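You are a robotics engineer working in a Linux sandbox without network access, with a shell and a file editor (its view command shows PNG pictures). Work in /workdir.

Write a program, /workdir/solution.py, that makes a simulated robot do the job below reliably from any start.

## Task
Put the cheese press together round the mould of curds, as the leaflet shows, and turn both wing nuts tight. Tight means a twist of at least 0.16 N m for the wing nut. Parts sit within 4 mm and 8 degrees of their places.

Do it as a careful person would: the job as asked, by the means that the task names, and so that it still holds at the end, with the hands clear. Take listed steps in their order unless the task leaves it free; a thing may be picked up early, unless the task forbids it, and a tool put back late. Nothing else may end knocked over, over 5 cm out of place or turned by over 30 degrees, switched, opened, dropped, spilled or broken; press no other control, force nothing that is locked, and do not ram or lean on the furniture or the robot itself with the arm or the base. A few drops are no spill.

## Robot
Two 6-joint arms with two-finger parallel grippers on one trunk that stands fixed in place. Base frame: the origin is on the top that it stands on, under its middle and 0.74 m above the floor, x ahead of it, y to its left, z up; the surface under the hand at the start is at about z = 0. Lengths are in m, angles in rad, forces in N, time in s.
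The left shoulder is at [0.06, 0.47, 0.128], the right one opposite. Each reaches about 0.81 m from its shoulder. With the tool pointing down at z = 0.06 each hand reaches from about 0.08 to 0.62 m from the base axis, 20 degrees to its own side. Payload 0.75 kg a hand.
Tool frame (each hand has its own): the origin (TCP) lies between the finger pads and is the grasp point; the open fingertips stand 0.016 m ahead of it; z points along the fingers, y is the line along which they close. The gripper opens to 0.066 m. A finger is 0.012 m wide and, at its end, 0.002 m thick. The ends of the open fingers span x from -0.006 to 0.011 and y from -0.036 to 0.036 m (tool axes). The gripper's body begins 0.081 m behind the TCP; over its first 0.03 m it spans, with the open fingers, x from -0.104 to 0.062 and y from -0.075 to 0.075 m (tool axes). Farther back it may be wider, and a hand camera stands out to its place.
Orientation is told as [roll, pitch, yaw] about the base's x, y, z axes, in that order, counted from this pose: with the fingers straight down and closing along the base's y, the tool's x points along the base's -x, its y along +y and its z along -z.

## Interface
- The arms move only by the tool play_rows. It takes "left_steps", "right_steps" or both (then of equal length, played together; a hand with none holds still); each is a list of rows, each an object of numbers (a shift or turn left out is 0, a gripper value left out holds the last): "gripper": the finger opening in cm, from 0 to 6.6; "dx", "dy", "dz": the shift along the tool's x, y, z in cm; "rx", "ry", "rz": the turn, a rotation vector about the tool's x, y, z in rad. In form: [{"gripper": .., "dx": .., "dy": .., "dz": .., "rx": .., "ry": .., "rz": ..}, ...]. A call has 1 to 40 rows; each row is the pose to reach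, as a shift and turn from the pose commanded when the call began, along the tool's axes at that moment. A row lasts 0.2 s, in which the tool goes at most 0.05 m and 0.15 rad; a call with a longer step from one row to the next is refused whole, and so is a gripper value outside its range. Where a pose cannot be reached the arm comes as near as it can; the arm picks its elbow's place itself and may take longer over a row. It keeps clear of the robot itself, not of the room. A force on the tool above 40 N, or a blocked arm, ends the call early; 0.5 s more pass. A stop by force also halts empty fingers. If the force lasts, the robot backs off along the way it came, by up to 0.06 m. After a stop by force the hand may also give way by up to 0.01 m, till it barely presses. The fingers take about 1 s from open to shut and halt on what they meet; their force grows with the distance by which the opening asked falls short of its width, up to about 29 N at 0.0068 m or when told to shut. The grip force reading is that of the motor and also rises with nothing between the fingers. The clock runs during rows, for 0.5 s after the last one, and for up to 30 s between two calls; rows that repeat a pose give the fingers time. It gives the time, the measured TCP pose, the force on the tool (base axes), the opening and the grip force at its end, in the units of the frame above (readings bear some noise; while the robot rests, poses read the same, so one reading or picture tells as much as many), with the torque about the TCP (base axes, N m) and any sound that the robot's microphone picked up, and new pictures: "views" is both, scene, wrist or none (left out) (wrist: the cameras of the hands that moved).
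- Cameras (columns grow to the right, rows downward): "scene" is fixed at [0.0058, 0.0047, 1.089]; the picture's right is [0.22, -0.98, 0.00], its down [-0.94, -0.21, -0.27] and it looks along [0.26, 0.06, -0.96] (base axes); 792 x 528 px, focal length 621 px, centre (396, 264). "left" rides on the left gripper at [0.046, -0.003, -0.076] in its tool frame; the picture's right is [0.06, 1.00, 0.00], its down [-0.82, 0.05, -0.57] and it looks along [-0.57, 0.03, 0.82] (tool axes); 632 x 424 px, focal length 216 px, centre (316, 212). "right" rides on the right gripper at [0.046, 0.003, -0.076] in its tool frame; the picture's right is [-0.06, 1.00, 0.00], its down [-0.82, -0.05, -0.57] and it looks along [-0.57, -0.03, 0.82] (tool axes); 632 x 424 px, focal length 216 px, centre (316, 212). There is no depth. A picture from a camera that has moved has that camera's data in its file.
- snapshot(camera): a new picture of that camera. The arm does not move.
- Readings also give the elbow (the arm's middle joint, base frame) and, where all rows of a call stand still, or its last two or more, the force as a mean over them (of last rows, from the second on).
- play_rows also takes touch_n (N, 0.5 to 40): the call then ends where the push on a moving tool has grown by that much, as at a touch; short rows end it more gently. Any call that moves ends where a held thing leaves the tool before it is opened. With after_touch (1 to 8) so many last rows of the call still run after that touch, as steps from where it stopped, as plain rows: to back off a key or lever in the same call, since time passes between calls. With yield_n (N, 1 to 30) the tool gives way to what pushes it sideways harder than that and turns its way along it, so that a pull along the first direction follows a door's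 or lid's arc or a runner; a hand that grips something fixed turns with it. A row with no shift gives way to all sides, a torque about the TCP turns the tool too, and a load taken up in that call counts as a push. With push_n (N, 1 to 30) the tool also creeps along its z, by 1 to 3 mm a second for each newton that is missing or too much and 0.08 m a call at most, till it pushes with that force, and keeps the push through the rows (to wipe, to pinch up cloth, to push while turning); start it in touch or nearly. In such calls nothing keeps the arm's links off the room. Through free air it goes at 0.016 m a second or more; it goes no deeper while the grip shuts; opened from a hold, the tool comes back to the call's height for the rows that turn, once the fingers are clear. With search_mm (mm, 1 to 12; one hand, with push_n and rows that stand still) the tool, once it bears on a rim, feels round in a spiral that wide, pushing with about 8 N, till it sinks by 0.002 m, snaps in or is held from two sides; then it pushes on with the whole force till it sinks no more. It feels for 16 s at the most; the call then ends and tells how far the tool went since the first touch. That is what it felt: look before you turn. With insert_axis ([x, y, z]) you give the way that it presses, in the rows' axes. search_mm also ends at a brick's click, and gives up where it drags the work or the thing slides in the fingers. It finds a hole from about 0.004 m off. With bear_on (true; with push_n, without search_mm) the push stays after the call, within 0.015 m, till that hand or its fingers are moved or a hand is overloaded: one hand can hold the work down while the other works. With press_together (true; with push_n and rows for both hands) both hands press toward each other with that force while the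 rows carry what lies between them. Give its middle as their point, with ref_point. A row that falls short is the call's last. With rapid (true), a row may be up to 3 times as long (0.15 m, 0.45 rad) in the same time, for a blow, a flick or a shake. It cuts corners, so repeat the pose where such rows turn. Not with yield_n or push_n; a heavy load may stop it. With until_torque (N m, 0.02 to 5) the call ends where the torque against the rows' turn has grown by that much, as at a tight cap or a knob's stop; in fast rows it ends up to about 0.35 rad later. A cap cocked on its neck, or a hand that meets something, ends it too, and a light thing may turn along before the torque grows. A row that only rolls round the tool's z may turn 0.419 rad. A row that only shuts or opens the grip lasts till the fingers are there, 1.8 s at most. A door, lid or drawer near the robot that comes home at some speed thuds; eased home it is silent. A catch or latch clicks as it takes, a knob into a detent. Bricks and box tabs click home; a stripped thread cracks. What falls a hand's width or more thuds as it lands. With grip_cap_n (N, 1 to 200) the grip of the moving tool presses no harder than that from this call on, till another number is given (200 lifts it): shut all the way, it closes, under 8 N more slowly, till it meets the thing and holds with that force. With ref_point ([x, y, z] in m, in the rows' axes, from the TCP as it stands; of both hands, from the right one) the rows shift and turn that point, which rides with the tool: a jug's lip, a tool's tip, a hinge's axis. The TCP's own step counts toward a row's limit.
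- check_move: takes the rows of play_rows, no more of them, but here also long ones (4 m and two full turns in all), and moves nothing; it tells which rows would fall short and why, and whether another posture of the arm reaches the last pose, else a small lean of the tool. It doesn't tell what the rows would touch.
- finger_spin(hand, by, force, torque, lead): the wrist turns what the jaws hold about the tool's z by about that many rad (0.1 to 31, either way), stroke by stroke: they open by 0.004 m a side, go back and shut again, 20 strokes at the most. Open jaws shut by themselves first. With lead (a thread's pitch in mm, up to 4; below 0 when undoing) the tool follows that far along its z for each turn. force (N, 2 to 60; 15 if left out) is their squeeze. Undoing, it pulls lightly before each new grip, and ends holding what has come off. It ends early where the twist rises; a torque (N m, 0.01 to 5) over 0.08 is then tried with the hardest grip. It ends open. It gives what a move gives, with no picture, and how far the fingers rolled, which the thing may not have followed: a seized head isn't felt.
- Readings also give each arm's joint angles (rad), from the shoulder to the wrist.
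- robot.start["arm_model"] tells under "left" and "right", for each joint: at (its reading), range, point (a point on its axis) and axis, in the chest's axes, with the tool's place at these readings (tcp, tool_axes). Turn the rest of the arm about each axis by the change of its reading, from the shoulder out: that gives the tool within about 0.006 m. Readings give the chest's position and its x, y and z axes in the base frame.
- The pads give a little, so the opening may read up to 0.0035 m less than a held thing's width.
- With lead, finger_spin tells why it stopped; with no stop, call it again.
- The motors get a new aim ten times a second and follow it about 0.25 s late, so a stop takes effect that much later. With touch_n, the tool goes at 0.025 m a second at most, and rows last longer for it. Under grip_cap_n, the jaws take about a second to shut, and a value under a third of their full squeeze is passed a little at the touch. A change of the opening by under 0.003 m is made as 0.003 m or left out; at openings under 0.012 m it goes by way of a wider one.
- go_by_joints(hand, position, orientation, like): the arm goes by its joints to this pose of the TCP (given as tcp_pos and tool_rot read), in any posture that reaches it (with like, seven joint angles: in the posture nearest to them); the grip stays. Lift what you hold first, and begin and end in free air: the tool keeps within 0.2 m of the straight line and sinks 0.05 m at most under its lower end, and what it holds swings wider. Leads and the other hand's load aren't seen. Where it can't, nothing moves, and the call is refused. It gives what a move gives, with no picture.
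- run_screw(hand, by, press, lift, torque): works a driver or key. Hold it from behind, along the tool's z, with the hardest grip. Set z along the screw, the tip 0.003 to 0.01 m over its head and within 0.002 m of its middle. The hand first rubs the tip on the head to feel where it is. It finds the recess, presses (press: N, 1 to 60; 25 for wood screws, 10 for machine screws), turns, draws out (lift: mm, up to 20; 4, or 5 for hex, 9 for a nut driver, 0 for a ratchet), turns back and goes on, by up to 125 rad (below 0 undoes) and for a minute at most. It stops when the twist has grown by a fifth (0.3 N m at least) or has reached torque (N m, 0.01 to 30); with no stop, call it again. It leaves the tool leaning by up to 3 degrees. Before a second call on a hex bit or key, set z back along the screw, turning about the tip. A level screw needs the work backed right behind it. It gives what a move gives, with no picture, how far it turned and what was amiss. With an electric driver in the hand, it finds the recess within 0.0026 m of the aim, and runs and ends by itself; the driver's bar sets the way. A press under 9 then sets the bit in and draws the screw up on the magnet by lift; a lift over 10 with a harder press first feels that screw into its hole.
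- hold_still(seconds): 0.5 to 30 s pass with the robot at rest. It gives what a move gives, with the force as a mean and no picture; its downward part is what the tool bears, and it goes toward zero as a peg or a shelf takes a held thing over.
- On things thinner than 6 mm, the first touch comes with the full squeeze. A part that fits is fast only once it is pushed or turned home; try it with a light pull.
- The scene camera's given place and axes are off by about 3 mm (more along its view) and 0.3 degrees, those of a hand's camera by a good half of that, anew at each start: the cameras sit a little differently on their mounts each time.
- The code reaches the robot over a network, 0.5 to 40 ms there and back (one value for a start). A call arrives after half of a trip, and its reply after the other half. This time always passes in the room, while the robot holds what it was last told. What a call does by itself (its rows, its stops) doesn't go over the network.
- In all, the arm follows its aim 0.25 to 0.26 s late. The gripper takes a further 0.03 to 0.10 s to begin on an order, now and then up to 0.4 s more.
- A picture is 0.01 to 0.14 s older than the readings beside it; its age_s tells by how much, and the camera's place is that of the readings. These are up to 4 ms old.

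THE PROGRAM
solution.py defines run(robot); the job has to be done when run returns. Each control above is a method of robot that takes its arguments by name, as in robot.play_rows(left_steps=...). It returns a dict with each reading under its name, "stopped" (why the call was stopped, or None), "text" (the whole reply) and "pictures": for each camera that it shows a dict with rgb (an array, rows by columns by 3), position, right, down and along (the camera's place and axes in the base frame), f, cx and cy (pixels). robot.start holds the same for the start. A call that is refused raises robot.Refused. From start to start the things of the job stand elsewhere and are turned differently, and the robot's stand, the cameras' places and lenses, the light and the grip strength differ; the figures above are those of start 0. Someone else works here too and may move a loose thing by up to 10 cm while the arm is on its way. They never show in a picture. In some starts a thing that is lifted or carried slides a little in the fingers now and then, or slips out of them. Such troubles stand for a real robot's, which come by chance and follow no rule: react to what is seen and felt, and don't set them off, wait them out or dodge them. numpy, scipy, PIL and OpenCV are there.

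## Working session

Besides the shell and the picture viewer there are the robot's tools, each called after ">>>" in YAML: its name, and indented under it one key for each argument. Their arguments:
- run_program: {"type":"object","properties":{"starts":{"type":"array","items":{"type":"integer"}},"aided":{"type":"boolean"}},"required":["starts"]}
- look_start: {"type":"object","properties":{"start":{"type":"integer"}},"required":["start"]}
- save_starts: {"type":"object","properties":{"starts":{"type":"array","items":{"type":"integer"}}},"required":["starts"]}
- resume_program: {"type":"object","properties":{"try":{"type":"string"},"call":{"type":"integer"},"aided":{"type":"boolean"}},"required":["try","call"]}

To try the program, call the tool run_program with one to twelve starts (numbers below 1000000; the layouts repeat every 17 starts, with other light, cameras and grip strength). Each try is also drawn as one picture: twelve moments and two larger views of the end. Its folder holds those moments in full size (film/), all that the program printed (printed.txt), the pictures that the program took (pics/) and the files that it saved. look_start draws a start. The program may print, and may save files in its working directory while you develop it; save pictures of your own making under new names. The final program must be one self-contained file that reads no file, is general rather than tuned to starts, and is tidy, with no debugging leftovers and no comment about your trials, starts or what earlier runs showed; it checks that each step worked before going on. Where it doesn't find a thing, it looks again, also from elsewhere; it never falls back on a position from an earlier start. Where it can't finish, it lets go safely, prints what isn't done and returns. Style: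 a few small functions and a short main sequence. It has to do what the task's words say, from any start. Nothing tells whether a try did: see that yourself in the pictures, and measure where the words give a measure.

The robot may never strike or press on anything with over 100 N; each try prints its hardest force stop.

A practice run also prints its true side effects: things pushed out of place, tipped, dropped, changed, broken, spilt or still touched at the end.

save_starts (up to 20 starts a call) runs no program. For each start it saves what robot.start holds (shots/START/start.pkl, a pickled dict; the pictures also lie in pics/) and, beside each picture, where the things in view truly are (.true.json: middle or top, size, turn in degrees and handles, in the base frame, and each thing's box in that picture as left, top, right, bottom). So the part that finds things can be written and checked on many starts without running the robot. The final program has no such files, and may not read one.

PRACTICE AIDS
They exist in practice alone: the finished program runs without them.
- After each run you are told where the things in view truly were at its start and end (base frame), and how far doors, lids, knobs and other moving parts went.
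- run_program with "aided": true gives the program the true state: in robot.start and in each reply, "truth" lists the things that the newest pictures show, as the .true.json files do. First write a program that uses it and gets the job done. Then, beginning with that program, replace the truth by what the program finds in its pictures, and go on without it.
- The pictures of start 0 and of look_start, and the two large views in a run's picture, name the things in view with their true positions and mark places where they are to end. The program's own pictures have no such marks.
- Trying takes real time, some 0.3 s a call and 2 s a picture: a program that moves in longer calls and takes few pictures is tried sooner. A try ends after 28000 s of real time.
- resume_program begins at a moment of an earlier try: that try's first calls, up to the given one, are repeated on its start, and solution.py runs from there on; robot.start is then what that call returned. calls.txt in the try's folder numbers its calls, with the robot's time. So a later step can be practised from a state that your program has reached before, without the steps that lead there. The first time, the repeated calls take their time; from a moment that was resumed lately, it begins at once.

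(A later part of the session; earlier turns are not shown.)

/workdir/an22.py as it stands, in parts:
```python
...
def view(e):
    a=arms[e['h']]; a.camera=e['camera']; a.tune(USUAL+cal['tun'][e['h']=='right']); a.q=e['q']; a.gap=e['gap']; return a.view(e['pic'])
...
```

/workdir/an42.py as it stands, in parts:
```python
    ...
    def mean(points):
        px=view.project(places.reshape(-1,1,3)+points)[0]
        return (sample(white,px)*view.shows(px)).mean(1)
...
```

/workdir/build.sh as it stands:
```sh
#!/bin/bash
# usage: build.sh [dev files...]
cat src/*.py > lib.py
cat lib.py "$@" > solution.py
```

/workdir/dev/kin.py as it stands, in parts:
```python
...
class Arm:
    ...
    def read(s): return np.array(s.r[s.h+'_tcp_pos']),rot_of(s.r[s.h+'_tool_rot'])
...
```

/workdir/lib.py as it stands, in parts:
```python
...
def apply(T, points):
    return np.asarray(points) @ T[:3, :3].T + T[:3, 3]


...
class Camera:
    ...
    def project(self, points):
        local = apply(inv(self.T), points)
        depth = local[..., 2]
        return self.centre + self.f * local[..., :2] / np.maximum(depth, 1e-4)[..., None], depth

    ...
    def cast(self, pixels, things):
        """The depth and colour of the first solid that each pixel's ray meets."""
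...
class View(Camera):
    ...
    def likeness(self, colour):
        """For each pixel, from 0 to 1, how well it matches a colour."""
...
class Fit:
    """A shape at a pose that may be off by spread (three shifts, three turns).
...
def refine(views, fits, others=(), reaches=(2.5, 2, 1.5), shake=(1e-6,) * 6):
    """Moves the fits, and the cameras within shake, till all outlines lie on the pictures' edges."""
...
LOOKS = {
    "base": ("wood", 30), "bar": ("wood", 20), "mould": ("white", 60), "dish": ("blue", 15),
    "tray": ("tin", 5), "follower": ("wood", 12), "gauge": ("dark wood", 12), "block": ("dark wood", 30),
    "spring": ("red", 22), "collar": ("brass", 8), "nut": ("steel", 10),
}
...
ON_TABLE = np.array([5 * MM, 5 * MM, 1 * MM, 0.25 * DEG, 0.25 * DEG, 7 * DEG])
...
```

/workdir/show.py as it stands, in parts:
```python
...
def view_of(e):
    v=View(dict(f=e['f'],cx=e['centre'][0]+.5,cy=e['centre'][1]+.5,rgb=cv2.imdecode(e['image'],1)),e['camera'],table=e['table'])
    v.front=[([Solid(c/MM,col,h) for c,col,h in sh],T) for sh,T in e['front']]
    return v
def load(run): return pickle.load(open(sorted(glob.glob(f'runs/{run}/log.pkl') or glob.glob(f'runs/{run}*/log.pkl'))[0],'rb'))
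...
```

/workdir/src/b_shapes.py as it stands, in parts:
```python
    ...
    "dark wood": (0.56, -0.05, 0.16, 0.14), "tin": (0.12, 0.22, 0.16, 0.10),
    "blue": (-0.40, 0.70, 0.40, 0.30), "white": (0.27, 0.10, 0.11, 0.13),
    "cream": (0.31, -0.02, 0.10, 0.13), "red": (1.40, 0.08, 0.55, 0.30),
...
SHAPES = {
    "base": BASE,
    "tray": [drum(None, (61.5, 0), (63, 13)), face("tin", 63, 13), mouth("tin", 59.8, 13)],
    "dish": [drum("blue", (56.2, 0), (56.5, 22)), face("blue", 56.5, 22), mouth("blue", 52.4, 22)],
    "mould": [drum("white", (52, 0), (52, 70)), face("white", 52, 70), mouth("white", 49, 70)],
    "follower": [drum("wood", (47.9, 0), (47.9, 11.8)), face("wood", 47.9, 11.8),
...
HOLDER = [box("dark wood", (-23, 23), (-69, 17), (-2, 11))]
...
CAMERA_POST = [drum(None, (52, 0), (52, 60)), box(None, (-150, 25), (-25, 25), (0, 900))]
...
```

View /workdir/v/s.png

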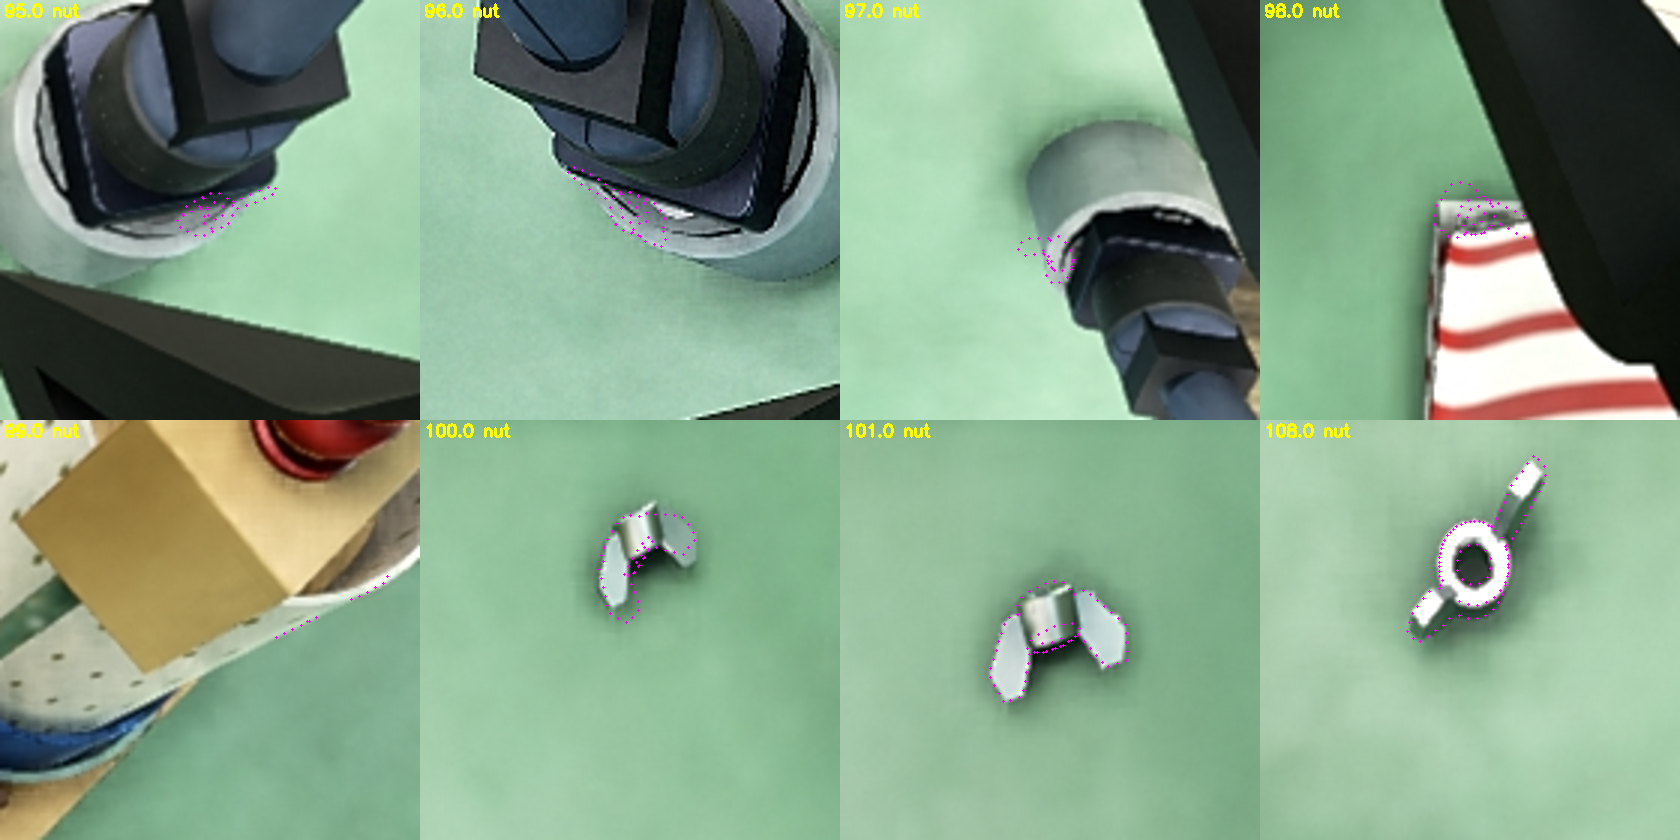

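```bash
cd /workdir && python - <<'E'
import re
s=open('src/b_shapes.py').read()
s=s.replace('"blue": (-0.40, 0.70, 0.40, 0.30)','"blue": (-0.35, 0.65, 0.45, 0.35)')
open('src/b_shapes.py','w').write(s)
E
./build.sh; cat > an52.py <<'E'
from show import *
import re
from multiprocessing import Pool
def parts_(view,shape,T,colour,others):
    inside = np.zeros(view.size[::-1], np.uint8)
    for solid in shape:
        pixels, depth = view.project(apply(T, solid.corners))
        if depth.min() > 0.02 and solid.corners[:, 2].min() < 0.03:
            cv2.fillConvexPoly(inside, cv2.convexHull(np.rint(pixels * 8).astype(np.int32)), 1, shift=3)
    width = int(np.clip(0.006 * view.f / view.project(T[:3, 3])[1], 2, 12))
    near, far = (cv2.dilate(inside, cv2.getStructuringElement(cv2.MORPH_ELLIPSE, (k * width + 1,) * 2)) for k in (2, 4))
    rows, columns = np.nonzero(far > near)
    free = np.isinf(view.cast(np.c_[columns, rows], others)[0]) * (1 - view.likeness("black")[rows, columns])
    table = (view.likeness("table")[rows, columns] * free).sum() / max(free.sum(), 0.6 * len(rows))
    r,c=np.nonzero(inside); vis=np.isinf(view.cast(np.c_[c,r][::3],others)[0]).mean()
    return view.likeness(colour)[r,c].mean(), 1-view.likeness('table')[r,c].mean(), table, vis
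def job(run):
    L=load(run); lab={}; out=[]
    for l in open(f'runs/{run}/all.txt'):
        m=re.match(r'\.?\[(\d+)\] near (\w+) .* score (\S+) off (\w+)',l)
        if m: lab[int(m[1])]=(m[4]!='unseen' and int(m[4])<=15,float(m[3]))
    for i,e in enumerate(L):
        if e['tag']!='seen' or i not in lab: continue
        k,G,T=e['fits'][0]; v=view_of(e['views'][0]); oth=[(SHAPES[q],P) for q,P in e['others']]+[(CAMERA_POST[:1],np.eye(4))]
        sh=SHAPES[k]+HOLDER*(k=='gauge'); f=refine([v],[Fit(sh,T,ON_TABLE)],oth)
        out.append((k,lab[i][0],run[2:],i,lab[i][1],f.support,f.weakest,f.count,*parts_(v,sh,f.T,LOOKS[k][0],oth)))
    return out
if __name__=='__main__':
    runs=[os.path.basename(d) for d in sorted(glob.glob('runs/03[0-3]*')) if os.path.exists(d+'/log.pkl') and os.path.exists(d+'/all.txt')]
    R=sorted(sum(Pool(2).map(job,runs),[]),key=lambda r:(r[0],r[1],r[4]))
    print('kind ok run i score sup weak n | colour nontable surround visible')
    for r in R:
        if r[4]<.5 or not r[1]: print('%s %d %s %d %.2f  %.2f %.2f %d | %.2f %.2f %.2f %.2f'%r)
E
sed -i '1a import os' an52.py; python an52.py
```

```text
kind ok run i score sup weak n | colour nontable surround visible
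block 1 1_start5 2 0.42  0.83 0.70 143 | 0.68 0.99 0.95 1.00
block 1 3_start1 51 0.49  0.86 0.73 159 | 0.82 0.99 0.80 1.00
collar 0 3_start1 91 0.30  0.88 0.67 8 | 0.41 0.94 0.48 0.17
collar 1 3_start13 76 0.36  0.80 0.75 110 | 0.38 0.99 0.95 1.00
collar 1 3_start16 73 0.46  0.93 0.90 48 | 0.43 0.98 0.71 1.00
dish 1 3_start1 9 0.20  0.74 0.57 188 | 0.83 1.00 0.80 1.00
dish 1 3_start1 16 0.21  0.79 0.70 292 | 0.58 1.00 0.74 1.00
dish 1 3_start1 17 0.21  0.79 0.69 244 | 0.73 1.00 0.72 1.00
dish 1 3_start1 10 0.23  0.73 0.70 152 | 0.76 1.00 0.80 1.00
dish 1 3_start1 8 0.27  0.75 0.65 127 | 0.92 1.00 0.87 1.00
dish 1 3_start1 24 0.28  0.83 0.73 270 | 0.71 1.00 0.65 1.00
dish 1 3_start1 23 0.30  0.74 0.69 215 | 0.79 1.00 0.84 1.00
dish 1 3_start1 18 0.31  0.98 0.96 416 | 0.59 1.00 0.59 1.00
dish 1 3_start1 22 0.34  0.97 0.87 89 | 0.27 0.99 0.82 1.00
dish 1 3_start14 11 0.38  0.89 0.87 407 | 0.65 1.00 0.68 1.00
dish 1 3_start1 25 0.39  0.87 0.85 349 | 0.73 1.00 0.73 1.00
dish 1 3_start1 7 0.43  0.85 0.82 253 | 0.88 1.00 0.97 1.00
dish 1 3_start1 15 0.44  0.91 0.84 153 | 0.88 1.00 0.87 1.00
dish 1 3_start16 8 0.47  0.97 0.95 418 | 0.68 1.00 0.70 1.00
follower 1 3_start1 44 0.48  0.86 0.80 271 | 0.79 1.00 0.62 1.00
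gauge 1 3_start1 65 0.40  0.79 0.66 121 | 0.75 1.00 0.69 1.00
mould 1 3_start16 15 0.32  0.77 0.63 97 | 0.96 1.00 0.55 1.00
mould 1 3_start14 18 0.37  0.67 0.66 342 | 0.77 1.00 0.92 1.00
mould 1 3_start16 16 0.47  0.79 0.72 399 | 0.89 0.99 0.73 1.00
mould 1 3_start13 14 0.49  0.77 0.73 380 | 0.94 1.00 0.83 1.00
nut 0 3_start13 100 0.21  0.68 0.45 38 | 0.73 0.89 0.73 1.00
nut 0 3_start13 123 0.22  0.59 0.28 26 | 0.40 0.59 0.57 1.00
nut 0 3_start13 135 0.22  0.68 0.58 60 | 0.73 0.94 0.33 1.00
nut 0 3_start13 138 0.22  0.61 0.39 36 | 0.72 0.95 0.53 1.00
nut 0 3_start16 97 0.22  0.49 0.43 5 | 0.71 0.77 0.66 0.19
nut 0 3_start13 124 0.23  0.70 0.64 37 | 0.66 0.99 0.27 1.00
nut 0 3_start13 130 0.23  0.73 0.61 11 | 0.32 0.99 0.50 1.00
nut 0 3_start13 133 0.23  0.65 0.52 38 | 0.59 0.75 0.56 1.00
nut 0 3_start16 98 0.23  0.58 0.49 45 | 0.70 0.88 0.45 1.00
nut 0 3_start13 136 0.24  0.00 0.00 0 | 0.97 1.00 0.19 0.00
nut 0 3_start13 99 0.26  0.80 0.75 31 | 0.72 0.97 0.25 1.00
nut 0 3_start13 131 0.26  0.54 0.44 46 | 0.76 0.96 0.47 1.00
nut 0 3_start13 134 0.26  0.77 0.64 29 | 0.64 0.85 0.70 1.00
nut 0 3_start13 122 0.27  0.00 0.00 0 | 0.91 0.98 0.54 0.00
nut 0 3_start16 96 0.27  0.00 0.00 0 | 0.90 0.99 0.26 0.00
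nut 0 3_start13 137 0.29  0.82 0.70 34 | 0.44 0.71 0.59 1.00
nut 0 3_start13 125 0.31  0.00 0.00 0 | 0.77 0.98 0.11 0.00
nut 0 3_start16 87 0.31  0.00 0.00 0 | 0.87 0.98 0.22 0.00
nut 0 3_start13 128 0.32  0.87 0.73 23 | 0.48 0.68 0.54 1.00
nut 0 3_start13 127 0.34  0.71 0.47 28 | 0.67 0.85 0.76 1.00
nut 0 3_start13 120 0.35  0.81 0.80 34 | 0.68 0.91 0.42 1.00
nut 0 3_start16 95 0.37  0.00 0.00 0 | 0.75 0.89 0.67 0.00
nut 0 3_start13 129 0.41  0.76 0.74 29 | 0.58 0.80 0.77 1.00
nut 0 3_start13 126 0.43  0.00 0.00 0 | 0.33 1.00 0.76 0.17
nut 0 3_start13 132 0.43  0.00 0.00 0 | 0.92 0.99 0.53 0.09
nut 0 3_start13 98 0.44  0.00 0.00 0 | 0.89 0.97 0.32 0.00
nut 0 3_start13 121 0.48  0.00 0.00 0 | 0.81 1.00 0.09 0.00
nut 0 3_start16 99 0.48  1.00 0.81 14 | 0.49 0.98 0.71 0.28
nut 1 3_start16 100 0.26  0.61 0.53 54 | 0.62 0.79 0.94 1.00
nut 1 3_start13 102 0.34  0.76 0.58 56 | 0.87 0.96 0.94 1.00
nut 1 3_start16 86 0.35  0.79 0.64 54 | 0.65 0.85 0.97 1.00
nut 1 3_start13 108 0.37  0.76 0.74 70 | 0.62 0.89 0.67 1.00
nut 1 3_start13 95 0.42  0.76 0.54 73 | 0.93 0.97 0.91 1.00
nut 1 3_start16 101 0.44  0.76 0.61 68 | 0.79 0.88 0.98 1.00
nut 1 3_start13 101 0.46  0.88 0.85 19 | 0.61 0.83 0.64 1.00
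nut 1 3_start13 91 0.47  0.79 0.66 67 | 0.79 0.96 0.95 1.00
nut 1 3_start16 108 0.47  0.86 0.77 97 | 0.66 0.80 0.80 1.00
nut 1 3_start1 113 0.48  0.89 0.74 63 | 0.83 0.96 0.66 1.00
spring 0 3_start1 81 0.39  0.74 0.69 45 | 0.79 0.99 0.91 1.00
spring 1 3_start1 82 0.29  0.79 0.55 40 | 0.73 0.98 0.62 1.00
spring 1 3_start16 51 0.33  0.89 0.83 60 | 0.49 1.00 0.39 1.00
spring 1 3_start1 73 0.36  0.75 0.68 51 | 0.82 1.00 0.73 1.00
tray 1 3_start14 3 0.22  0.79 0.72 296 | 0.23 1.00 0.66 1.00
tray 1 3_start14 4 0.31  0.83 0.79 419 | 0.35 1.00 0.69 1.00
tray 1 3_start16 0 0.32  0.79 0.53 401 | 0.62 1.00 0.81 1.00
tray 1 3_start13 0 0.39  0.76 0.57 360 | 0.95 0.99 0.87 1.00
tray 1 3_start14 0 0.41  0.77 0.69 181 | 0.70 0.93 0.89 0.83
tray 1 2_start13 0 0.43  0.77 0.61 361 | 0.95 0.99 0.89 1.00
tray 1 3_start16 1 0.46  0.82 0.77 404 | 0.67 1.00 0.77 1.00
```

```bash
cd /workdir && python show.py 033_start13 6 100z70 123z70 138z70 133z70 134z70 137z70 128z70 127z70 129z70 108z70 101z70 102z70 && python - <<'E'
import cv2
im=cv2.imread('/workdir/v/s.png'); cv2.imwrite('/workdir/v/s.png',cv2.resize(im,None,fx=.62,fy=.62,interpolation=cv2.INTER_AREA))
E
grep "near nut" runs/033_start13/all.txt | grep -E "\[(100|123|138|133|134|137|128|127|129)\]"
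```

```text
[100] near nut [-114. -423.] lean 0 score 0.21 off 504
[123] near nut [ 720. -351.] lean 0 score 0.22 off 571
[127] near nut [ 728. -481.] lean 0 score 0.34 off 656
[128] near nut [ 718. -345.] lean 0 score 0.32 off 566
[129] near nut [726. 514.] lean 0 score 0.41 off 622
[133] near nut [ 492. -305.] lean 90 score 0.23 off 359
[134] near nut [727. 513.] lean 0 score 0.26 off 622
[137] near nut [ 726. -597.] lean 0 score 0.29 off 738
[138] near nut [462. 226.] lean 90 score 0.22 off 251
```

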